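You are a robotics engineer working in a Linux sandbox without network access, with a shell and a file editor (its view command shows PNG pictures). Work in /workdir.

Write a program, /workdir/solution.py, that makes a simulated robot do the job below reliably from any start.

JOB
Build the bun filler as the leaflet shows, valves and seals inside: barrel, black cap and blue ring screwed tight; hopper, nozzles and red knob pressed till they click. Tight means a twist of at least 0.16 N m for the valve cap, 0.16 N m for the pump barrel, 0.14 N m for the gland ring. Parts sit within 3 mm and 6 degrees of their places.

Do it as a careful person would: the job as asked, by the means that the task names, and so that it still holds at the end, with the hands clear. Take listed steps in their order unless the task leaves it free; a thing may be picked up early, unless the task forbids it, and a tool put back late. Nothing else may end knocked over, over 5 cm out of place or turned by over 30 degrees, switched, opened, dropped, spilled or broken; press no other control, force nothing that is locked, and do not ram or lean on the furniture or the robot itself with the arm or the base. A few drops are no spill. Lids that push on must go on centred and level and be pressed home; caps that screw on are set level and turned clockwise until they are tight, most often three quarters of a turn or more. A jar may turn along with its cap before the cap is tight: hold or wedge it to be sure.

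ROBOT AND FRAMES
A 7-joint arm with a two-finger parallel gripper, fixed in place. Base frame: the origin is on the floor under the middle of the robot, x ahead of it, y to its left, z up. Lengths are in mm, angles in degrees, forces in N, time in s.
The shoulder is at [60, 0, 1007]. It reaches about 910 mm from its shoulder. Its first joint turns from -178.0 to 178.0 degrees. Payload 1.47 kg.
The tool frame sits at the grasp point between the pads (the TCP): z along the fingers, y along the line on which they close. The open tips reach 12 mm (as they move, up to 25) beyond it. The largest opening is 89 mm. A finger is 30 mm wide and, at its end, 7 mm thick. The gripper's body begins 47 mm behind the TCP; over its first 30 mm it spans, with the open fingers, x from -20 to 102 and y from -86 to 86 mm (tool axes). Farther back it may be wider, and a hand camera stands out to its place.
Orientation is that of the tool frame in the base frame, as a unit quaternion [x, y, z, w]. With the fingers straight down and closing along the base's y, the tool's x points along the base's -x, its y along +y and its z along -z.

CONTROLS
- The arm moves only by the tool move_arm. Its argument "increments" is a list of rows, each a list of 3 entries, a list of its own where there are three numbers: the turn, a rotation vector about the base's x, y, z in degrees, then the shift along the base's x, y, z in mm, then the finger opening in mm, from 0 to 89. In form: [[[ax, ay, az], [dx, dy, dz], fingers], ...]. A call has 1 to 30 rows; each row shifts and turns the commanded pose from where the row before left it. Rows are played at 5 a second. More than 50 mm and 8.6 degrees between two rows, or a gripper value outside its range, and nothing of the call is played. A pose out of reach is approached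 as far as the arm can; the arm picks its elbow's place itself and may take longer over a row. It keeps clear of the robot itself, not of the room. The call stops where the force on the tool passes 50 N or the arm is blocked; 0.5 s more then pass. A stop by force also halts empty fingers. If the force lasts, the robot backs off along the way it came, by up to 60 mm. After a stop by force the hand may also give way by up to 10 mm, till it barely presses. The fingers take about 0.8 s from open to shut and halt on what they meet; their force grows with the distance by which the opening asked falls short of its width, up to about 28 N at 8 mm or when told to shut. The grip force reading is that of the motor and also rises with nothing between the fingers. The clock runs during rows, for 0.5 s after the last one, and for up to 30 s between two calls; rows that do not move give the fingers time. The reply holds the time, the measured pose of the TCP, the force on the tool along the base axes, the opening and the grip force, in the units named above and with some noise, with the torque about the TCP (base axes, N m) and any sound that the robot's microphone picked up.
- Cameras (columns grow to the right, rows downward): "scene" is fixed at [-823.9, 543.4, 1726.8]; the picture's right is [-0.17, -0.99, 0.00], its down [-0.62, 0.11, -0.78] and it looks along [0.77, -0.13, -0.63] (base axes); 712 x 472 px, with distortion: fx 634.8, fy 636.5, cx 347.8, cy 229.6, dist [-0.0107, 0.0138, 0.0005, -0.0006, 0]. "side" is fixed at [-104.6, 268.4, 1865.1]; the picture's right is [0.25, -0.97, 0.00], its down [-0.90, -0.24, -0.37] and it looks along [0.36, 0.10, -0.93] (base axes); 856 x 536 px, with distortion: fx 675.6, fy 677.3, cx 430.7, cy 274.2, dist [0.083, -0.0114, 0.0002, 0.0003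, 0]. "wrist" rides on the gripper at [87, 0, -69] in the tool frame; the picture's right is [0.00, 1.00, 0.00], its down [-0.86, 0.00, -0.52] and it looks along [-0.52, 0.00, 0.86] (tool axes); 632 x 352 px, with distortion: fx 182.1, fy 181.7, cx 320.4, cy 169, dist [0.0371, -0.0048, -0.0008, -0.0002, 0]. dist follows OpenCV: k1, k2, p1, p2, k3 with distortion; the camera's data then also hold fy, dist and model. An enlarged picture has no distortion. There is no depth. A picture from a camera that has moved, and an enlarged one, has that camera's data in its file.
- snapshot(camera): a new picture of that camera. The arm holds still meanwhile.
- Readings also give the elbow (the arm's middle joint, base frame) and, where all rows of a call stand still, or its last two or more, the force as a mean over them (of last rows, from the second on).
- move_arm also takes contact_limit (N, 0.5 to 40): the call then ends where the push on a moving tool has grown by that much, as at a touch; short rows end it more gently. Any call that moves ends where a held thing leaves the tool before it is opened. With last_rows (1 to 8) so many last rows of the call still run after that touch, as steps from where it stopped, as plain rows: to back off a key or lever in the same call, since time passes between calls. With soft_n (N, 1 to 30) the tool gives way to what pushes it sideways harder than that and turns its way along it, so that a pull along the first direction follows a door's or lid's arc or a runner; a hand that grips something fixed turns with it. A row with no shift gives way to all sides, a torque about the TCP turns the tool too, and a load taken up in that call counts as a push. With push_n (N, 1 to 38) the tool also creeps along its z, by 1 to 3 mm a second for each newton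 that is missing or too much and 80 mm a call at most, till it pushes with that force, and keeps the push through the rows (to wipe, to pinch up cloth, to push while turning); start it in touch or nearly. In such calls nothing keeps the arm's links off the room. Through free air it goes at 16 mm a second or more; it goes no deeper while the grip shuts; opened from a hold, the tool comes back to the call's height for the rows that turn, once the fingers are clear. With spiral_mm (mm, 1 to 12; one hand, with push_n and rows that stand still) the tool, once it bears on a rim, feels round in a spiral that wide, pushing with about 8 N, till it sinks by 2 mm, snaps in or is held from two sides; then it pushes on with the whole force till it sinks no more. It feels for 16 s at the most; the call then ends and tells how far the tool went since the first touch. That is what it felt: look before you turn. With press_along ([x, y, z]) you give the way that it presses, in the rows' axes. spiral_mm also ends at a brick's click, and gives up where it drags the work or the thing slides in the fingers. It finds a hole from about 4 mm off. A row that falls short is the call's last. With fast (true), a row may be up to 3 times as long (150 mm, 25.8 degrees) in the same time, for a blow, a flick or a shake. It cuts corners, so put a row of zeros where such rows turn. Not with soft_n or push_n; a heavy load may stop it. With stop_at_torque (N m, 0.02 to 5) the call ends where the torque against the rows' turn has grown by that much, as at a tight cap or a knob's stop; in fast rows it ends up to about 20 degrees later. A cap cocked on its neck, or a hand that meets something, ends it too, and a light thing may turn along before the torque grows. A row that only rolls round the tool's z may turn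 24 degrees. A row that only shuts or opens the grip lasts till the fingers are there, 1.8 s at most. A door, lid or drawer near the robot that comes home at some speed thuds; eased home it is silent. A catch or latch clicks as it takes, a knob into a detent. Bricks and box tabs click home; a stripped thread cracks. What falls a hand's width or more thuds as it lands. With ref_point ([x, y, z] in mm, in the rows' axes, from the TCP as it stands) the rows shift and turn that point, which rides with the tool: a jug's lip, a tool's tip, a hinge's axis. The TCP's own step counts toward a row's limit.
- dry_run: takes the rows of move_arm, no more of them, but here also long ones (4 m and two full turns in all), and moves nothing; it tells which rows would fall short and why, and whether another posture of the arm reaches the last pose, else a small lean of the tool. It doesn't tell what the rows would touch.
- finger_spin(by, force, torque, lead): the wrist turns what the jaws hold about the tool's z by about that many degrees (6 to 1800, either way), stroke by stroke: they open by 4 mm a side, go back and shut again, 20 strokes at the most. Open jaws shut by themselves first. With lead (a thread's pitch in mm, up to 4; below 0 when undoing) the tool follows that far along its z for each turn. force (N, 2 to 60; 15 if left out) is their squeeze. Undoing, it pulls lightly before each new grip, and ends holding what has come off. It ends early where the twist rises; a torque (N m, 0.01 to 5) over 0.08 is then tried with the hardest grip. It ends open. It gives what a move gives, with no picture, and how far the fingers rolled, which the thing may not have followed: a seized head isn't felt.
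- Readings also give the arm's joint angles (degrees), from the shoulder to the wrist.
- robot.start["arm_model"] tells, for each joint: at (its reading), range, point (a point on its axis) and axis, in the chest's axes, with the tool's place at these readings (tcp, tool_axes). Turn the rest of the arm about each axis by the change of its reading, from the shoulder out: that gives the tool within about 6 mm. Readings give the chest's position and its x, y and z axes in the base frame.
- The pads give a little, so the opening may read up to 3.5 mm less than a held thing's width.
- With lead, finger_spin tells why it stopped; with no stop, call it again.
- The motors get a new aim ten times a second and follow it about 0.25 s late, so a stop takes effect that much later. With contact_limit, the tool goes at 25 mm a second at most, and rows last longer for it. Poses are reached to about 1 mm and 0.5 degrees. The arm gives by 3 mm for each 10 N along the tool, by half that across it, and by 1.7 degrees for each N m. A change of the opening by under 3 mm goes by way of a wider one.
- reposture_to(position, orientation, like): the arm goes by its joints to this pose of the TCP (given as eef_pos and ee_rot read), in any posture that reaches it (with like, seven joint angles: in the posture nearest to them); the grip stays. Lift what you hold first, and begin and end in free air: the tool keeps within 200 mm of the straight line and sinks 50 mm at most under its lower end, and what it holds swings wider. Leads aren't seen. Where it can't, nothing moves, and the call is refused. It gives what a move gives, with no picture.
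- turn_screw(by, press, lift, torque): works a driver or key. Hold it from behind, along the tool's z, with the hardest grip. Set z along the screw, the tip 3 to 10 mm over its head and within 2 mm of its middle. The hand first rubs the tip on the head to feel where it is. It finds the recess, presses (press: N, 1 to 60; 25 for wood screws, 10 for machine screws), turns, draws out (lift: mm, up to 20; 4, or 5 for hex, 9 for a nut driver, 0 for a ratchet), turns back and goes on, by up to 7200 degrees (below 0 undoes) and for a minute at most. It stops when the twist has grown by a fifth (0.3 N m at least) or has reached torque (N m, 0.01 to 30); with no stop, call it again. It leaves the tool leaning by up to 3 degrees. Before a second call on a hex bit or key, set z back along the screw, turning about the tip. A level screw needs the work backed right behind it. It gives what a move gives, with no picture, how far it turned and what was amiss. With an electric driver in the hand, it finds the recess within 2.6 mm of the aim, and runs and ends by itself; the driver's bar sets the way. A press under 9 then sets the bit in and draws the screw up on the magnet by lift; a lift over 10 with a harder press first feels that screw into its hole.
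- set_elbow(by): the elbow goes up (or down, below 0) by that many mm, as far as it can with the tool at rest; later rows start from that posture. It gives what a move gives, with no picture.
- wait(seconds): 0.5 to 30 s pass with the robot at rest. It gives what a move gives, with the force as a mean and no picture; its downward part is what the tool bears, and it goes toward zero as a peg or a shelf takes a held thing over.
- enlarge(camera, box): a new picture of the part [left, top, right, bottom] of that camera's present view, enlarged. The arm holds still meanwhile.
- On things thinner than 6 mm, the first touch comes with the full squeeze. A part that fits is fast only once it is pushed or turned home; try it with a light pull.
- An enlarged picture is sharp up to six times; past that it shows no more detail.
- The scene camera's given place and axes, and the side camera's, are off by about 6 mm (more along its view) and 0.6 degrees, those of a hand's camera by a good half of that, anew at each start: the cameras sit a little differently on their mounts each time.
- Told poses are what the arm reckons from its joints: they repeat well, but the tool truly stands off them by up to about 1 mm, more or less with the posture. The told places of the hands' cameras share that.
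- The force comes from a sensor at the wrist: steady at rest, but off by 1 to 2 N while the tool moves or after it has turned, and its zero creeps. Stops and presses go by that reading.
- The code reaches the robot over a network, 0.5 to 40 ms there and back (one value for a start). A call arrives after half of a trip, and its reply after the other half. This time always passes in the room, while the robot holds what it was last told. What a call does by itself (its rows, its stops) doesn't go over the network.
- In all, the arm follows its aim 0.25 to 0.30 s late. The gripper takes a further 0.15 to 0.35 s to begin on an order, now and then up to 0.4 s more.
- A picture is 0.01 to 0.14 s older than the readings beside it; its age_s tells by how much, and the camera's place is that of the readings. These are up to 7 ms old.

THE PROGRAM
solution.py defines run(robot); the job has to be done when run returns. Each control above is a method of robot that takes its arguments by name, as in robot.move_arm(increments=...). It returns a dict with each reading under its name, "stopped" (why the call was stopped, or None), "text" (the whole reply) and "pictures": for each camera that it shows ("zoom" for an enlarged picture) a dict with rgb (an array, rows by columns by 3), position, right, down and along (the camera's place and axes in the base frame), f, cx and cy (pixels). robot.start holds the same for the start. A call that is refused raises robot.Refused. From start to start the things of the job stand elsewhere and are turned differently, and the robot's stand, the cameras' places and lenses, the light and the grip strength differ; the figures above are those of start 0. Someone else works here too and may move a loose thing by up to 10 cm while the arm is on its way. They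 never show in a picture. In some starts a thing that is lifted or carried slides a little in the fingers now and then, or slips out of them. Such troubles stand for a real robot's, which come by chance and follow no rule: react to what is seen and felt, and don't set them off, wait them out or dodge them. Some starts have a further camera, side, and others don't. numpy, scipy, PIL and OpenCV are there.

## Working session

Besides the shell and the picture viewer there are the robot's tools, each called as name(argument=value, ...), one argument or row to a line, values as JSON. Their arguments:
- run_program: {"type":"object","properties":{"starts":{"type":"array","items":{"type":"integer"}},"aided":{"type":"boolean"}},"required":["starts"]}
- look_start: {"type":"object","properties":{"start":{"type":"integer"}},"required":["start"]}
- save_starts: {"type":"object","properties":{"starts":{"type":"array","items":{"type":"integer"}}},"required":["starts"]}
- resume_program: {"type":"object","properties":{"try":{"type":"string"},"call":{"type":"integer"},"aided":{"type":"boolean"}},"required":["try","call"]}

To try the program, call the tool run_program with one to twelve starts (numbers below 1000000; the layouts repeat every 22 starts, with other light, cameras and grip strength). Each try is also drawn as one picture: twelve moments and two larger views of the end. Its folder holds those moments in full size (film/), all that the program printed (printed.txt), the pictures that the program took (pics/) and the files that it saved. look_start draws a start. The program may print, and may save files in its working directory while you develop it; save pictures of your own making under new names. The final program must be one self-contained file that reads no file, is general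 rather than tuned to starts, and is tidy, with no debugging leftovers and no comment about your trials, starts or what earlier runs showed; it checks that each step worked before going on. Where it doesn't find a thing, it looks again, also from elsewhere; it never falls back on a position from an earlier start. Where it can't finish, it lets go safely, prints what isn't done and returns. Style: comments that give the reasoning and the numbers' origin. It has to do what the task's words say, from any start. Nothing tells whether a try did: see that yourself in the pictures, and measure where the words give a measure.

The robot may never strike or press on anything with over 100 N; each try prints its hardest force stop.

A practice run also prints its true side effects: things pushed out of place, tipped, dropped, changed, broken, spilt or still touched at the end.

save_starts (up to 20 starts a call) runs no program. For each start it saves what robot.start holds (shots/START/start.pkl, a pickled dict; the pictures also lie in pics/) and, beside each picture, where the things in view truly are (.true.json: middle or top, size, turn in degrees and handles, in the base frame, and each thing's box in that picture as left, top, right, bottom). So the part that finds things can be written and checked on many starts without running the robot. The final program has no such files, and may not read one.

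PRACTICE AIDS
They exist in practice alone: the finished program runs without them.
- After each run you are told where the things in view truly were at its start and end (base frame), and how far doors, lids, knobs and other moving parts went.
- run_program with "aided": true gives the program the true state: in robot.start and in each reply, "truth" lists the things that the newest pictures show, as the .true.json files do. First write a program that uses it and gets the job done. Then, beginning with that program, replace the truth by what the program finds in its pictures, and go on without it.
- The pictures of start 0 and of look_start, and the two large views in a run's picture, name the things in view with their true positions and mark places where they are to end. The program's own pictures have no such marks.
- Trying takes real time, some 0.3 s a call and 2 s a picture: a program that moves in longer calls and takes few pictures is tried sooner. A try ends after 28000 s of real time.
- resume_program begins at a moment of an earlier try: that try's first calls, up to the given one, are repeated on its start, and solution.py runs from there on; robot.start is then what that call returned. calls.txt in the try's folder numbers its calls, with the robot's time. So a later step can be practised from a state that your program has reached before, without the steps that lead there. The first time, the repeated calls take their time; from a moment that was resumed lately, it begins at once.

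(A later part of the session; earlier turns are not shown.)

```bash
cd /workdir && wc -l src/*.py && cat src/h_handler.py
```

```text
   204 src/a_head.py
   134 src/b_shapes.py
   230 src/c_arm.py
   354 src/d_vision.py
   169 src/e_room.py
   230 src/f_plan.py
    25 src/g_steps.py
   415 src/h_handler.py
   215 src/i_build.py
  1976 total


# ----------------------------------------------------------------------------------------
# Getting about, looking, and handling parts.
# ----------------------------------------------------------------------------------------

CRUISE = TABLE + 150  # hand and load travel above the tallest loose part, wherever it is moved
SEEN = 0.4  # from close by, a thing that is there shows at least this share of its edges
SLIDE = 27.0  # the longest hold is 31 mm, so a part can slide this far and still be held


class Handler:
    """Finds things with the hand camera, and takes, carries and sets down parts."""

    def __init__(self, robot):
        self.robot, self.arm, self.room = robot, Arm(robot), Room()
        self.planner = Planner(self.arm, self.room)
        self.lens = robot.start["pictures"]["wrist"]
        # The camera's told place and the TCP's differ by a fixed shift; all here goes by the TCP's.
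        self.offset = self.lens["position"] - (self.arm.tool @ CAMERA)[:3, 3]
        self.mount = np.zeros(7)
        self.surveys = 0
        self.held = self.grasp = None  # the part in the fingers, and how it was to be held
        self.gripped = self.in_hand = None  # its pose in the tool frame: at first, and as last seen

    # Travelling

    def outline(self, tool):
        """Points all over the hand and its load with the tool at a pose."""
        points = hand_points(round(self.arm.width))
        if self.held:  # with the 20 mm that a route keeps anyway, this allows for any slide
            points = np.vstack([points, apply(self.in_hand, self.held.kind.skin[::3]) - 10 * tool[2, :3]])
        return apply(tool, points)

    def clearance(self, tool, enough=30):
        return self.room.clearance(self.outline(tool), [self.held], enough)

    def raised(self, tool, height):
        """The pose over this one with hand and load that high, drawn in as reach demands."""
        lift = max(height - self.outline(tool)[:, 2].min(), 0) * UP
        frames = [shifted(tool, lift - pull * level(to_polar(tool)[0]))
                  for pull in (0, 10, 25, 50, -25, 80, -50, 120, -100)]
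        return next((frame for frame in frames if self.arm.posture(frame)), frames[0])

    def routes(self, goal):
        """Ways from here, over all things, to a pose above the goal; the lowest come first."""
        start = self.arm.tool
        for strict, detour in product((True, False), (False, True)):
            for height in np.arange(CRUISE, OVERHEAD, 30):
                first, last = self.raised(start, height), self.raised(goal, height)
                # The detour has the fingers straight down at half reach, where the arm is at ease.
                azimuth, _, z, heading, *_ = (to_polar(first) + to_polar(last)) / 2
                middle = from_polar([azimuth, 540, z, heading, 0, 0]) if detour else first
                route = [first] + polar_path(first, middle) * detour + polar_path(middle, last)
                legs = polar_path(start, first) + polar_path(goal, last)
                if (all(self.clearance(frame, 20) >= 20 for frame in route)
                        and not (strict and any(self.clearance(frame, 1) < 1 for frame in legs))
                        and not (strict and any(self.arm.posture(frame) is None for frame in route))):
                    yield route
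                    break

    def travel_over(self, goal):
        for second_thought in (False, True):
            self.untangle(second_thought)
            for route in self.routes(goal):
                if self.arm.can_follow(route + [goal]):
                    self.arm.move(route)
                    self.arm.raise_elbow()
                    return
        self.planner.refused.append(goal)
        raise Mishap("the arm has no way to where it should go")

    def approach(self, goal):
        """Moves in among the things, slowly and ready to stop at a touch. Whether it got there."""
        arm, back = self.arm, (self.arm.tool - goal)[:3, 3]
        # Stopped from full speed the hand would run on a little, so the last rows grow shorter.
        frames = [shifted(goal, left * unit(back)) for left in (4, 1, 0) if left <= norm(back)]
        return not arm.play(arm.rows(frames, 5) + [arm.row()], contact_limit=6)

    def come_down(self, goal):
        if not self.approach(goal):
            raise Mishap("the hand has met something on its way down")

    def untangle(self, anyway):
        """Puts the arm in its plain posture if the shoulder or the wrist has turned over."""
        arm = self.arm
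        _, _, shoulder, _, forearm, wrist, roll = arm.reading["joint angles"]
        if anyway or abs(shoulder) > 100 or abs(forearm) > 120 or wrist < 0:
            # On its way by the joints the tool may sink by 50 mm.
            unwound = arm.tool @ pose(rotation=turn((np.clip(roll, -140, 140) - roll) * UP))
            arm.play(arm.rows([self.raised(unwound, height) for height in (CRUISE, OVERHEAD + 20)]))
            azimuth, _, height, *_ = to_polar(arm.tool)
            if height > OVERHEAD:
                arm.reposture(from_polar([azimuth, 500, height, 0, 0, 0]))

    # Looking

    def photograph(self, box):
        data = self.robot.enlarge(camera="wrist", box=[float(side) for side in box])["pictures"]["zoom"]
        axes = Rotation.from_matrix(np.stack([data["right"], data["down"], data["along"]], 1))
        told = pose(data["position"] - self.offset, axes.as_matrix())
        screens = [Thing(hand_in_view(round(self.arm.width)), told @ inverse(CAMERA))]
        if self.held:
            screens.append(Thing(self.held.kind, screens[0].frame @ self.in_hand))
        return Picture(data, told, self.mount, screens)

    def zoom(self, points, margin=12):
        """A picture just large enough for the points and a margin; six times is the sharpest."""
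        q = apply(inverse(self.arm.tool @ CAMERA), points)
        scale = self.lens["f"] / np.maximum(q[:, 2:], 20)
        low, high = ((q[:, :2] - margin) * scale).min(0), ((q[:, :2] + margin) * scale).max(0)
        size = np.array(self.lens["rgb"].shape[1::-1])
        half = size / 2 * np.clip(((high - low) / size).max(), 1 / 6, 1)
        centre = np.clip((low + high) / 2 + [self.lens["cx"], self.lens["cy"]], half, size - half)
        return self.photograph([*(centre - half), *(centre + half)])

    def viewpoint(self, target, sideways, lean, heading=0):
        """A free tool pose that has the target in the upper part of the view, or None."""
        axes = from_polar([azimuth_of(target - SHOULDER), 0, 0, heading, 0, -lean])
        for distance in (270, 310, 360):
            tool = shifted(axes, target - apply(axes @ CAMERA, distance * unit([sideways, -0.35, 1])))
            if self.outline(tool)[:, 2].min() >= CRUISE and self.arm.posture(tool) and self.clearance(tool) >= 30:
                return tool
        return None

    def look_at(self, thing, margins=(12,)):
        """Pictures of a thing from the two places that show most of it from well apart."""
        points = apply(thing.frame, thing.kind.skin[::len(thing.kind.skin) // 150 + 1])
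        views = []
        for sideways, lean in product((-0.45, 0, 0.45), (0, 14, -14, 28, -28, 42)):
            tool = self.viewpoint(thing.middle, sideways, lean)
            if tool is not None:
                eye = (tool @ CAMERA)[:3, 3]
                share = in_sight(points, eye, self.room.others(thing, self.held)).mean() + 0.01
                worth = share / (1 + self.planner.strain(tool) + abs(lean) / 150)
                views.append((worth, tool, eye - thing.middle))
        if not views:
            raise Mishap(f"the camera can't get a view of the {thing.kind.name}")
        pair = max(product(views, views), key=lambda two: two[0][0] * two[1][0]
                   * (1 + min(angle_between(two[0][2], two[1][2]), 40)))
        pictures = []
        for _, tool, _ in sorted(pair, key=lambda view: norm(view[1] - self.arm.tool)):
            self.travel_over(tool)
            pictures += [self.zoom(points, margin) for margin in margins]
        return pictures

    def survey(self, azimuth):
        """Pictures of the whole table along three arcs; each further survey looks from between them."""
        size = np.array(self.lens["rgb"].shape[1::-1])
        shift = wrap(self.surveys * 137) / 180
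        self.surveys += 1
        pictures = []
        # Radius, lean, half the arc and number of pictures: they overlap by half and cover the
        # arm's reach. The box is the part of the view above the fingers, enlarged twice.
        for radius, lean, arc, count in ((460, -12, 50, 5), (560, 8, -63, 8), (620, 30, 56, 8)):
            for angle in azimuth + 10 * shift + np.linspace(-arc, arc, count):
                self.travel_over(from_polar([angle, radius, OVERHEAD, 0, 0, -lean - 8 * shift]))
                pictures.append(self.photograph([*size * (0.27, 0.06), *size * (0.745, 0.535)]))
        return pictures

    def table_azimuth(self):
        """Where, within reach, the scene camera sees wood at the table's height."""
        scene = self.robot.start["pictures"]["scene"]
        told = pose(scene["position"], np.stack([scene["right"], scene["down"], scene["along"]], 1))
        picture = Picture(scene, told, np.zeros(7), [])
        ways = np.array([radius * level(azimuth) for radius in range(500, 800, 50) for azimuth in range(-120, 121, 2)])
        points = ways + [*SHOULDER[:2], TABLE]
        wood = picture.inside(picture.project(points)[0]) & picture.shows("wood", points)
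        return azimuth_of(ways[wood].sum(0))

    def get_to_know_room(self):
        """Finds the base, calibrates the camera on it, and finds everything else."""
        room = self.room
        self.untangle(True)
        for turned in (0, 40, -40):
            pictures = self.survey(self.table_azimuth() + turned)
            room.find_table(pictures)
            room.base = room.find_fixture(BASE, pictures)
            if room.base:
                break
        else:
            raise Mishap("the base is nowhere to be seen")
        self.calibrate(pictures)
        for kind in (LEAFLET, FITTINGS_BOARD, PARTS_BOARD):
            room.furniture += filter(None, [room.find_fixture(kind, pictures)])
        # Only views with the wrist rolled tell a shift of the camera from one of the base.
        rolled = []
        for heading, sideways in ((-125, 0), (-60, 0.4), (60, -0.4), (125, 0)):
            views = (self.viewpoint(room.base.middle, sideways, lean, heading) for lean in (0, 14, 28, 42))
            for tool in islice((tool for tool in views if tool is not None), 1):
                self.travel_over(tool)
                rolled.append(self.zoom(apply(room.base.frame, BASE.skin), 0))
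        self.calibrate(pictures + rolled)
        for thing in room.furniture:
            thing.frame = fit(thing, pictures, freedom((3, 3, 0), (0, 0, 1))).frame
        for kind, count in PARTS.items():
            room.loose += room.find_parts(kind, count, pictures)

    def calibrate(self, pictures):
        """Fits the camera's mount, which is said to be off by some 4 mm and 0.4 degrees."""
        self.room.base = fit(self.room.base, pictures, freedom((5, 5, 0.7), (0, 0, 2)), blur=8,
                             mount_slack=np.array([4, 4, 6, 0.4, 0.4, 0.4, 0.3]))

    def follow_base(self, pictures, slack):
        """Refines the base's pose by the pictures. Whether it is still about where it was."""
        room = self.room
        seen = fit(room.base, pictures, freedom((slack, slack, 0), (0, 0, slack / 4)), room.others(self.held), 2 * slack)
        if seen.score > SEEN:
            room.base.frame = seen.frame
        return seen.score > SEEN

    def find_base_again(self):
        print("The base isn't where it was; looking for it.")
        room, base = self.room, self.room.base
        found = room.find_fixture(base.kind, self.look_at(base, margins=(110,)), centre=base.middle, radius=200)
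        found = found or room.find_fixture(base.kind, self.survey(to_polar(base.frame)[0]))
        if not found:
            raise Mishap("the base is nowhere to be seen")
        base.frame = shifted(found.frame, (base.foot - found.foot) * UP)

    def inspect(self, part, frames=()):
        """Looks closely at a part, where it was or in the given other poses. Whether it is there."""
        pictures = self.look_at(part, margins=(12, 150))
        close, wide = pictures[::2], pictures[1::2]
        if norm(part.middle - self.room.base.middle) < BASE.radius:
            self.follow_base(pictures, 1)

        def fitted(frame, slack=3):
            free = freedom((slack, slack, slack), (3 * slack, 3 * slack, 0), frame[:3, :3])
            return fit(Thing(part.kind, frame), close, free, self.room.others(part), slack + 1)

        over = turned_about(part.kind.middle, turn([0, 180, 0]))
        fits = [fitted(frame) for frame in [part.frame] + (list(frames) or [squared_up(part.frame) @ over])]
        if max(thing.score for thing in fits) < CONVINCING:  # it may be askew or pushed a little
            for way in map(level, range(0, 360, 60)):
                askew = turned_about(part.foot + part.kind.girth * way, turn(15 * np.cross(UP, way)))
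                fits += [fitted(askew @ frame, 6) for frame in [part.frame] + list(frames)[-1:]]
                fits += [fitted(shifted(part.frame, 9 * way), 6)]
            fits += [fitted(thing.frame) for thing in self.room.find_parts(
                part.kind, 1, wide, instead=part, centre=part.middle, radius=part.kind.lever)]
        # The pose that it was taken to have gives way only to a clearly better one.
        seen = max(fits, key=lambda thing: thing.score + 0.03 * (thing is fits[0]))
        if seen.score < SEEN:
            return False
        if part.kind is SEAL and seen.axis[2] < 0:  # it is the same either way up
            seen.frame = seen.frame @ over
        part.frame, part.score = seen.frame, seen.score
        self.room.bed(part)
        self.check_neighbours(part, wide)
        return True

    def check_neighbours(self, part, pictures):
        """Finds anew those loose parts round this one that someone has moved."""
        room = self.room
        for thing in [thing for thing in room.loose if thing is not part]:
            others = room.others(thing)
            points = apply(thing.frame, thing.kind.skin[::7])
            clear = [picture for picture in pictures if picture.sees(points, others).mean() > 0.8]
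            if clear and fit(thing, clear, freedom((2, 2, 1)), others, blur=2).score < 0.35:
                room.loose.remove(thing)
                found = room.find_parts(thing.kind, 1, pictures, centre=thing.middle, radius=150)
                # If it isn't found now, it is looked for when its turn comes.
                room.loose += [other for other in found if other.score > CONVINCING]

    def sightings(self, kind):
        """Where a part of a kind may be: where it was, near there, and anywhere on the table."""
        room, ghosts = self.room, []
        for part in [thing for thing in room.loose if thing.kind is kind][:1]:
            room.loose.remove(part)
            yield part
            print(f"The {kind.name} isn't where it was; looking for it.")
            with suppress(Mishap):
                pictures = self.look_at(part, margins=(170,))
                yield from room.find_parts(kind, 1, pictures, centre=part.middle, radius=250)
        for _ in range(3):
            pictures = self.survey(to_polar(room.base.frame)[0])
            for _ in range(2):
                found = room.find_parts(kind, 1, pictures, ghosts)
                ghosts += found
                yield from found

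    def find(self, kind, frames):
        """A loose part of a kind, just seen from close by, or None. frames: what else its pose may be."""
        for part in self.sightings(kind):
            self.room.loose.insert(0, part)
            with suppress(Mishap):
                if self.inspect(part, frames(part)):
                    return part
            self.room.loose.remove(part)
        return None

    # Handling

    def take(self, part, grasp, access):
        """Grips a part, after a last look from just above it."""
        arm, tool = self.arm, access.tool
        arm.opening = access.opening
        self.travel_over(backed_off(tool))
        self.come_down(backed_off(tool))
        skin = apply(part.frame, part.kind.skin)
        picture = self.zoom(skin)
        if picture.sees(skin[::5], self.room.others(part)).mean() > 0.2:  # else a neighbour hides it
            seen = fit(part, [picture], freedom((1.5, 1.5, 0.3)), self.room.things, blur=2)
            if seen.score < SEEN - 0.1:
                raise Mishap(f"the {part.kind.name} has been moved")
            tool, part.frame = shifted(tool, seen.foot - part.foot), seen.frame
        self.come_down(tool)
        arm.settle(tool)
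        arm.set_fingers(grasp.width - part.kind.squeeze)
        if not max(grasp.width - 4.5, arm.opening + 1) < arm.width < grasp.width + 3:
            self.let_go(access.opening)
            raise Mishap(f"the fingers didn't close on the {part.kind.name}")
        # The pads square the part up and centre it between them.
        self.in_hand = inverse(arm.tool) @ part.frame
        pinched = np.array([0, 0, tip_reach(grasp.width) - 5])
        end_to_end = abs(grasp.frame[2, 1]) > 0.5
        squared = swing(self.in_hand[:3, 2], self.in_hand[:3, 2] * ([0, 1, 0] if end_to_end else [1, 0, 1]))
        self.in_hand = turned_about(pinched, squared) @ self.in_hand
        self.in_hand[1, 3] = inverse(grasp.frame)[1, 3]
        self.held, self.grasp, self.gripped = part, grasp, self.in_hand
        self.room.loose.sort(key=lambda thing: thing is not part)

    def has_hold(self):
        return bool(self.held) and self.arm.width > max(self.grasp.width - 6, self.arm.opening + 0.7)

    def lift(self):
        """Lifts the held part off; the limit is the hopper's weight and the sensor's error, twice."""
        arm, name, rest = self.arm, self.held.kind.name, self.arm.tool
        stopped = arm.play(arm.rows([shifted(rest, 25 * UP)], 5), contact_limit=10)
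        if not self.has_hold():
            raise Mishap(f"the {name} slipped out")
        if stopped:
            arm.play(arm.rows([rest], 2), contact_limit=6)
            self.let_go(self.grasp.width + 8)
            raise Mishap(f"the {name} is caught on something")

    def check_hold(self, also=np.zeros((0, 3))):
        """Sees how the part sits in the fingers. Returns the picture, which also shows the points."""
        part = self.held
        if not self.has_hold():
            raise Mishap(f"the {part.kind.name} slipped out")
        picture = self.zoom(np.vstack([apply(self.arm.tool @ self.in_hand, part.kind.skin), also]), 16)
        hand, load = picture.screens
        picture.screens = [hand]
        # Between flat pads a part can slide two ways and swivel; pinched by its wall it also sags.
        sag = 3 if abs(self.in_hand[1, 3]) > 20 else 0.5
        slack = freedom((1.5, sag / 2, 1.5), (sag, 3, sag), hand.frame[:3, :3])
        seen = fit(load, [picture], slack, blur=2)
        # Slid along itself a long part still matches half its edges, so every slide is tried.
        pinched = apply(hand.frame, [0, 0, tip_reach(self.grasp.width) - 5])
        slips = [turned_about(pinched, turn(angle * hand.frame[:3, 1])) @ shifted(hand.frame @ self.gripped, -way * UP)
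                 for way in np.arange(0, min(part.kind.height, SLIDE), 5) for angle in (0, 9, -9, 18, -18)]
        slipped = max((fit(Thing(part.kind, frame), [picture], 2 * slack, blur=3) for frame in slips),
                      key=lambda thing: thing.score)
        if slipped.score > seen.score + 0.07:
            seen = slipped
        self.in_hand, part.score = inverse(hand.frame) @ seen.frame, seen.score
        picture.screens = [hand, seen]
        return picture

    def tool_for(self, tool, frame):
        """The pose nearest to this one that gives the held part the foot and the axis of a frame."""
        part = tool @ self.in_hand
        tool = turned_about(part[:3, 3], swing(part[:3, 2], frame[:3, 2])) @ tool
        return shifted(tool, frame[:3, 3] - part[:3, 3])

    def lower(self, goal, limit, unloaded, stride=2.0):
        """Lowers the tool to a pose, stride by stride, until it bears limit newtons or a catch takes.

        A stride adds 6 N at the most, since the arm gives 3 mm for 10 N. Under a load it also
        gives sideways, so each stride steers back over the goal; but where a bore or a peg
        pushes the part aside, the goal yields. Returns how far short of the goal it ended.
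        """
        arm, goal, caught = self.arm, goal[:3, 3], self.arm.caught
        yielded = np.zeros(3)
        for _ in range(int((arm.tool[2, 3] - goal[2] + limit) / stride) + 3):
            *side, push = arm.force - unloaded
            if arm.tool[2, 3] - goal[2] < 0.4 or push > limit or arm.caught > caught or not self.has_hold():
                break
            give = 0.1 * unit([*side, 0]) * max(norm(side) - 1 - 0.08 * push, 0)  # beyond the sensor's error
            yielded = np.clip(yielded + give, -2.5, 2.5)
            way = goal + yielded - arm.tool[:3, 3]
            arm.nudge(give + [*(0.5 * way[:2]), max(min(way[2], -0.8), -stride)])
        if not self.has_hold():
            raise Mishap(f"the {self.held.kind.name} slipped out")
        return arm.tool[2, 3] - goal[2]

    def ease(self, unloaded):
        """Takes the push off, so that the hand doesn't spring when it opens."""
        for _ in range(5):
            load = self.arm.force - unloaded
            if norm(load) > 2.5:
                self.arm.nudge(load * [0.1, 0.1, 0.3])

    def let_go(self, opening):
        """Opens the fingers and draws them back, as far as the arm reaches."""
        if self.held:
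            self.held.frame = self.arm.tool @ self.in_hand
        self.held = None
        self.arm.set_fingers(opening)
        self.arm.play(self.arm.rows([backed_off(self.arm.tool)], 8) + [self.arm.row()])

    def set_down(self, access):
        """Sets the held part down on a free spot, by feel: it is let go wherever it touches."""
        part, above = self.held, shifted(access.tool, (SLIDE + 8) * UP)
        self.travel_over(above)
        if self.approach(above):
            self.check_hold()
            tool = self.tool_for(access.tool, access.part.frame)
            if self.room.clearance(apply(tool, hand_points(access.opening)), [part]) < 2 or not self.arm.posture(tool):
                tool = access.tool  # it has swivelled too far to be put right; it is taken anew afterwards
            gap = apply(tool @ self.in_hand, part.kind.skin)[:, 2].min() - self.room.ground(access.part.middle[None])[0]
            if self.approach(shifted(tool, (4 - gap) * UP)):
                self.lower(shifted(tool, (-3 - gap) * UP), 1.5, self.arm.force, 1)
        self.let_go(access.opening)
```

```bash
cd /workdir && cat src/d_vision.py
```

```text
# ----------------------------------------------------------------------------------------
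# Seeing. Things are found, and their poses refined, by matching the edges of their known
# shapes to the edges in enlarged pictures of the hand camera.
# ----------------------------------------------------------------------------------------

# The hand camera in the tool frame (columns: the picture's right, its down, the view).
CAMERA = pose((86.7, 0, -69.2), np.array([[0, 1, 0], [-0.8558, 0, -0.5174], [-0.5174, 0, 0.8558]]).T)
EDGE_STEP = 16.0  # a change of colour this large (of 255) over two pixels is half an edge
SHAPE_ERROR = 0.5  # how far the measured shapes may be from the real ones
DIRECTIONS = 8  # the search tells so many directions of edges apart


def strength(step):
    """How much a change of colour counts as an edge, 0 to 1; glints count no more than rims."""
    return step ** 2 / (step ** 2 + EDGE_STEP ** 2)


def has_colour(rgb, colour):
    """Loose colour classes. They only rule places out, so they allow for any cast of light."""
    r, g, b = np.moveaxis(rgb + np.float32(4), -1, 0)
    bright = np.maximum(np.maximum(r, g), b)
    blue = (b > 1.25 * g) & (b > 1.45 * r)
    red = (r > 1.85 * g) & (r > 1.7 * b)
    wood = (r > 1.45 * b) & (g > 1.15 * b) & (r > 1.08 * g) & ~red
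    plain = ~(blue | red | wood)
    return {"blue": blue, "red": red, "wood": wood, "grey": ~wood, "neutral": ~(blue | red),
            "pale": plain & (bright > 100), "dark": ~(blue | red) & (bright < 100)}[colour]


def in_sight(points, eye, things):
    """Which points the things don't hide from the eye."""
    seen, rays = np.ones(len(points), bool), unit(points - eye)
    for thing in things:
        way, back = thing.middle - eye, inverse(thing.frame)
        near = seen & (way @ way - (rays @ way) ** 2 < thing.kind.radius ** 2)
        if near.any():
            seen[near] = ~hidden_by(thing.kind.solids, apply(back, points[near]), apply(back, eye))
    return seen


class Picture:
    """An enlarged picture of the hand camera.

    told is the camera's pose as the robot tells it. mount is shared by all pictures: by how
    much the camera sits off that (shift, turn) and its focal length is off (per cent).
    screens are the hand and what it held, as they stood then.
    """

    def __init__(self, data, told, mount, screens):
        self.told, self.mount, self.screens = told, mount, screens
        self.focal = data["f"]
        self.centre = np.array([data["cx"], data["cy"]]) - 0.5  # told from the first pixel's corner
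        self.rgb = cv2.GaussianBlur(np.asarray(data["rgb"], np.uint8), (0, 0), 0.8)
        self.size = np.array(self.rgb.shape[1::-1])
        self.edges = {}

    def camera(self, mount=None):
        mount = self.mount if mount is None else mount
        return self.told @ pose(mount[:3], turn(mount[3:6]))

    @property
    def eye(self):
        return apply(self.told, self.mount[:3])

    def projection(self, mount=None):
        """The 3 x 4 matrix that takes a point to its pixel times its depth, and its depth."""
        mount = self.mount if mount is None else mount
        focal = self.focal * (1 + mount[6] / 100)
        lens = np.array([[focal, 0, self.centre[0]], [0, focal, self.centre[1]], [0, 0, 1]])
        return lens @ inverse(self.camera(mount))[:3]

    def project(self, points, mount=None):
        """Pixels and depths of points."""
        q = apply(self.projection(mount), points)
        depth = np.maximum(q[..., 2], 1e-3)
        return q[..., :2] / depth[..., None], depth

    def inside(self, pixels, border=0):
        return ((pixels >= border) & (pixels <= self.size - 1 - border)).all(-1)

    def covers(self, point, radius):
        """Whether any of a ball is in the picture."""
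        pixel, depth = self.project(point)
        return depth > 20 and self.inside(pixel, -radius * self.focal / depth)

    def sees(self, points, others=(), border=0):
        """Which points are in the picture and hidden by neither the hand nor the other things."""
        seen = self.inside(self.project(points)[0], border)
        seen[seen] = in_sight(points[seen], self.eye, self.screens + list(others))
        return seen

    def colours(self, points):
        pixels = np.clip(self.project(points)[0], 0, self.size - 1).round().astype(int)
        return self.rgb[pixels[:, 1], pixels[:, 0]]

    def shows(self, colour, points):
        return has_colour(self.colours(points), colour)

    def outline(self, thing, gap):
        """A thing's visible edges, about gap pixels apart: own points, pixels and directions."""
        spacing = max(gap * norm(thing.middle - self.eye) / self.focal, thing.kind.radius / 60)
        points, tangents = visible_lines(thing.kind.solids, apply(inverse(thing.frame), self.eye), spacing)
        pixels = self.project(apply(thing.frame, points))[0]
        ahead = self.project(apply(thing.frame, points + 0.1 * tangents))[0]
        return points, pixels, unit(ahead - pixels)

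    def edge_maps(self, reach):
        """For each direction, at half size: the best such edge within reach pixels, 0 to 255."""
        if reach not in self.edges:
            gx, gy = (cv2.Sobel(self.rgb, cv2.CV_32F, *way, scale=0.25) for way in ((1, 0), (0, 1)))
            xx, xy, yy = (gx * gx).sum(2), (gx * gy).sum(2), (gy * gy).sum(2)
            step, across = np.sqrt(xx + yy), np.arctan2(2 * xy, xx - yy) / 2
            # Only the crest of an edge counts, or a glint would pass for a wide band of edges.
            v, u = np.indices(step.shape, np.float32)
            beside = [cv2.remap(step, u + k * np.cos(across), v + k * np.sin(across), cv2.INTER_LINEAR)
                      for k in (-1, 1)]
            crest = 255 * strength(step) * (step >= np.maximum(*beside))
            maps = []
            for k in range(DIRECTIONS):
                layer = crest * np.maximum(np.cos(2 * (across - k * np.pi / DIRECTIONS)), 0) ** 2
                # An edge counts the less the farther off it is, and half at the full reach.
                for distance in range(1, reach + 1):
                    layer = np.maximum(layer, cv2.dilate(layer, None) * 0.5 ** ((2 * distance - 1) / reach ** 2))
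                maps.append(layer[::2, ::2].astype(np.uint8))
            self.edges[reach] = np.array(maps)
        return self.edges[reach]

    def unexplained(self, known, heaped):
        """At half size: where the picture shows neither the hand nor known things.

        Of the boards and the base's blocks only the edges are left out, since parts stand on
        them. Where parts may be heaped on anything, that goes for sockets and parts too.
        """
        free = np.ones(self.rgb[::2, ::2].shape[:2], np.uint8)
        for thing in self.screens + list(known):
            laden = heaped and thing not in self.screens and thing.kind is not LEAFLET
            eye = apply(inverse(thing.frame), self.eye)
            for solid in thing.kind.solids:
                points, _ = visible_lines([solid], eye, 1.5) if laden else solid.lines(UP, 2)
                pixels, depths = self.project(apply(thing.frame, points))
                pixels = np.int32(np.round(pixels[depths > 10] / 2))
                if laden or thing.kind.support and (isinstance(solid, Box) or thing.kind.height < 20):
                    free[tuple(pixels[self.inside(2 * pixels)].T[::-1])] = 0
                elif len(pixels):
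                    cv2.fillConvexPoly(free, cv2.convexHull(pixels), 0)
        free = cv2.erode(free, None)
        free[[0, -1]] = free[:, [0, -1]] = 0  # all that is outside is looked up here
        return free


class EdgeMatch:
    """The picture's edges that lie near a thing's expected edges: within a few times blur (mm)."""

    def __init__(self, picture, thing, others, blur):
        self.picture = picture
        self.blur = max(blur * picture.focal / picture.project(thing.middle)[1], 1.2)  # in pixels
        points, pixels, along = picture.outline(thing, 5)
        seen = picture.sees(apply(thing.frame, points), others, 3)
        self.share = seen.mean() if len(seen) else 0.0
        self.points, self.pixels, along = points[seen], pixels[seen], along[seen]
        self.across = along[:, ::-1] * [1, -1]
        if not seen.any():
            return
        reach = int(2.5 * self.blur) + 4
        offsets = np.arange(-reach, reach + 1.0)
        grid = self.pixels[:, None] + offsets[:, None] * self.across[:, None]
        colours = np.mean([cv2.remap(picture.rgb, (grid + k * along[:, None]).astype(np.float32), None,
                                     cv2.INTER_LINEAR, borderMode=cv2.BORDER_REPLICATE)
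                           for k in (-1.5, 0, 1.5)], 0)
        steps = norm(colours[:, 2:] - colours[:, :-2], axis=2)
        before, here, after = steps[:, :-2], steps[:, 1:-1], steps[:, 2:]
        peak = (here > before) & (here >= after)
        # A parabola through three samples puts each peak between the pixels.
        bend = np.minimum(before - 2 * here + after, -1e-6)
        self.places = offsets[2:-2] + np.where(peak, 0.5 * (before - after) / bend, 0)
        self.strengths = np.where(peak, strength(here), 0)

    def travel(self, frame, mount=None):
        """How far each expected edge has moved across itself with the thing at this pose."""
        pixels = self.picture.project(apply(frame, self.points), mount)[0]
        return ((pixels - self.pixels) * self.across).sum(1)

    def pair(self, travel=0):
        """For each expected edge: the way to the best edge near it, and how good that one is."""
        ways = self.places - np.reshape(travel, (-1, 1))
        worth = self.strengths * np.exp(-0.5 * (ways / self.blur) ** 2)
        best = np.arange(len(ways)), worth.argmax(1)
        return ways[best], worth[best]


def match_edges(thing, pictures, others, blur):
    matches = [EdgeMatch(picture, thing, others, blur) for picture in pictures
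               if picture.covers(thing.middle, thing.kind.radius)]
    return [match for match in matches if len(match.points) >= 12]


def wrong_way_up(cap, picture):
    """How much a picture speaks against the black cap's pose, 0 to 1.

    It has the same edges either way up, but its bore is a tenth as bright as its rim.
    """
    facing = unit(picture.eye - cap.middle) @ cap.axis
    ring, end = np.array([level(azimuth) for azimuth in range(0, 360, 10)]), CAP.height * (facing > 0) * UP
    inner, rim = (picture.colours(apply(cap.frame, end + radius * ring)).sum(1) for radius in (9, 15))
    hollow = np.percentile(inner, 30) < 0.4 * np.percentile(rim, 30)
    return abs(facing) * (hollow == (facing > 0))


def likeness(thing, pictures, others=()):
    """Which share of a thing's edges the pictures show; less if its colours are amiss."""
    others = [other for other in others if other is not thing]
    total = weight = 0.0
    for match in match_edges(thing, pictures, others, SHAPE_ERROR):
        score = match.pair()[1].mean()
        if thing.kind.colour in ("blue", "red"):
            skin = apply(thing.frame, thing.kind.skin[::5])
            skin = skin[match.picture.sees(skin, others)]
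            # Glints, shade and the rim's mixed pixels take up to half of it.
            score *= min(1, 2 * match.picture.shows(thing.kind.colour, skin).sum() / max(len(skin), 1))
        if thing.kind is CAP:
            score *= 1 - 0.3 * wrong_way_up(thing, match.picture)
        total, weight = total + match.share * score, weight + match.share
    return total / (weight + 0.03)


def fit(thing, pictures, slack, others=(), blur=4.0, mount_slack=None):
    """Moves a thing until its edges lie on those in the pictures, and returns it as a new Thing.

    slack has one row for each way in which the thing is free: a shift and a turn about its
    middle (six numbers), of the size by which it is likely to be off. blur: from how far (mm)
    edges pull at first; it halves from round to round. With mount_slack the camera's mount is
    fitted too.
    """
    others = [other for other in others if other is not thing]
    slack = np.array(slack, float)
    mount, first_mount = pictures[0].mount, pictures[0].mount.copy()
    x = np.zeros(len(slack) + (0 if mount_slack is None else len(mount)))

    def state(x):
        motion = x[:len(slack)] @ slack
        frame = shifted(turned_about(thing.middle, turn(motion[3:])) @ thing.frame, motion[:3])
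        return frame, first_mount + (0 if mount_slack is None else x[len(slack):] * mount_slack)

    for blur in np.geomspace(blur, SHAPE_ERROR, int(np.log2(blur / SHAPE_ERROR)) + 2):
        matches = match_edges(Thing(thing.kind, state(x)[0]), pictures, others, blur)
        for _ in range(5):
            states = [state(x)] + [state(x + 1e-3 * e) for e in np.eye(len(x))]
            normal, right = np.eye(len(x)), -x
            for match in matches:
                travel, *nudged = (match.travel(*s) for s in states)
                slope = (np.array(nudged) - travel) / 1e-3
                ways, worth = match.pair(travel)
                # Neighbouring samples err alike, so about four of them make one measurement.
                weighted = slope * worth / (4 * match.blur ** 2)
                normal, right = normal + weighted @ slope.T, right + weighted @ ways
            x = x + np.linalg.solve(normal, right)
        mount[:] = state(x)[1]
    result = Thing(thing.kind, state(x)[0])
    result.score = likeness(result, pictures, others)
    return result


def freedom(shift=(0, 0, 0), rotation=(0, 0, 0), axes=np.eye(3)):
    """The slack for fit: likely errors along and about three axes (columns); 0 holds it fixed."""
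    rows = np.kron(np.eye(2), axes.T) * np.append(shift, rotation)[:, None]
    return rows[rows.any(1)]


@lru_cache(maxsize=4096)
def sketch(kind, view):
    """A fixed number of points, and tangents, of the edges seen from a rough direction."""
    points, tangents = visible_lines(kind.solids, kind.middle + 350 * unit(view), kind.radius / 12)
    chosen = np.linspace(0, len(points) - 1, 64 if kind in PARTS else 160).round().astype(int)
    return points[chosen], tangents[chosen]


def resting(kind, tilt, height, yaw):
    """A pose on a level support at z = 0, with the kind's probe over the origin."""
    rotation = turn(yaw * UP) @ turn([-tilt, 0, 0])
    return pose(np.append(-(rotation @ kind.probe)[:2], height), rotation)


class Search:
    """Looks for further things in pictures, leaving out what known things account for."""

    def __init__(self, pictures, known, heaped=False):
        self.pictures = pictures
        self.free = [picture.unexplained(known, heaped) for picture in pictures]

    def likely(self, kind, probes):
        """Which places for its probe have the kind's colour, and an edge near, in most views."""
        votes, views = np.zeros((2, len(probes)))
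        near = kind.girth if kind in PARTS else 20
        for picture, free in zip(self.pictures, self.free):
            pixels, depths = picture.project(probes)
            seen = np.flatnonzero(picture.inside(pixels))
            u, v = (pixels[seen] // 2).astype(int).T
            blank = np.uint8(picture.edge_maps(3).max(0) * free < 110)
            way = 2 * cv2.distanceTransform(blank, cv2.DIST_L2, 3)[v, u] * depths[seen] / picture.focal
            views[seen] += free[v, u]
            votes[seen] += free[v, u] * (way < near) * picture.shows(kind.colour, probes[seen])
        return votes > 0.6 * views

    def scores(self, kind, rests, spots, grid):
        """How well the edges match for each rest at each of some spots close to one another."""
        total, weight = np.zeros((2, len(spots), len(rests)))
        centre = spots.mean(0)
        for picture, free in zip(self.pictures, self.free):
            if not picture.covers(centre, kind.radius + 40):
                continue
            points, tangents = [], []
            for rest in rests:
                view = unit(apply(inverse(rest), picture.eye - centre) - kind.middle)
                p, t = sketch(kind, tuple(np.round(view * (8 if kind in PARTS else 3)) + 0.01))
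                points.append(apply(rest, p))
                tangents.append(t @ rest[:3, :3].T)
            points, tangents = np.array(points), np.array(tangents)
            along = picture.project(centre + points + tangents)[0] - picture.project(centre + points)[0]
            layer = np.round(np.arctan2(-along[..., 0], along[..., 1]) / np.pi * DIRECTIONS) % DIRECTIONS
            matrix = picture.projection()
            u, v, depth = (np.float32(points @ row[:3]) + np.float32(spots @ row[:3] + row[3])[:, None, None]
                           for row in matrix * [[0.5], [0.5], [1]])
            depth = np.maximum(depth, 1)
            rows, columns = free.shape
            index = (np.clip(v / depth + 0.5, 0, rows - 1).astype(np.int32) * columns
                     + np.clip(u / depth + 0.5, 0, columns - 1).astype(np.int32))
            counted = free.take(index)
            edges = picture.edge_maps(3 if grid < 4 else 8).take(index + np.int32(layer) * free.size)
            total += (edges * counted).mean(2, np.float32) / 255
            weight += counted.mean(2, np.float32)
        # A glimpse at a picture's border must not outdo a thing that is seen whole, twice.
        return total / (weight + 0.4)

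    def guesses(self, kind, tilt, height, spots, grid, count):
        """The best matches of a kind, tilted so and turned any way, over spots a grid apart."""
        # Between two yaws no edge moves by more than two spots. Upright, a round part has one.
        lever = kind.lever * (np.sin(np.radians(tilt)) if kind in PARTS else 1)
        yaws = np.linspace(0, 360, int(np.pi * lever / grid) + 1, endpoint=False)
        rests = [resting(kind, tilt, height, yaw) for yaw in yaws]
        spots = spots[self.likely(kind, spots + apply(rests[0], kind.probe))]
        best, turned = np.zeros(len(spots)), np.zeros(len(spots), int)
        # Within a cell 20 spots wide a thing shows the camera the same edges.
        cells = np.floor(spots[:, :2] / (20 * grid)) @ [1000, 1]
        for cell in np.unique(cells):
            scores = self.scores(kind, rests, spots[cells == cell], grid)
            best[cells == cell], turned[cells == cell] = scores.max(1), scores.argmax(1)
        guesses = []
        while len(guesses) < count and best.any():
            k = best.argmax()
            guesses.append(Thing(kind, shifted(rests[turned[k]], spots[k]), best[k]))
            best[norm(spots - spots[k], axis=1) < kind.radius] = 0
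        return guesses
```

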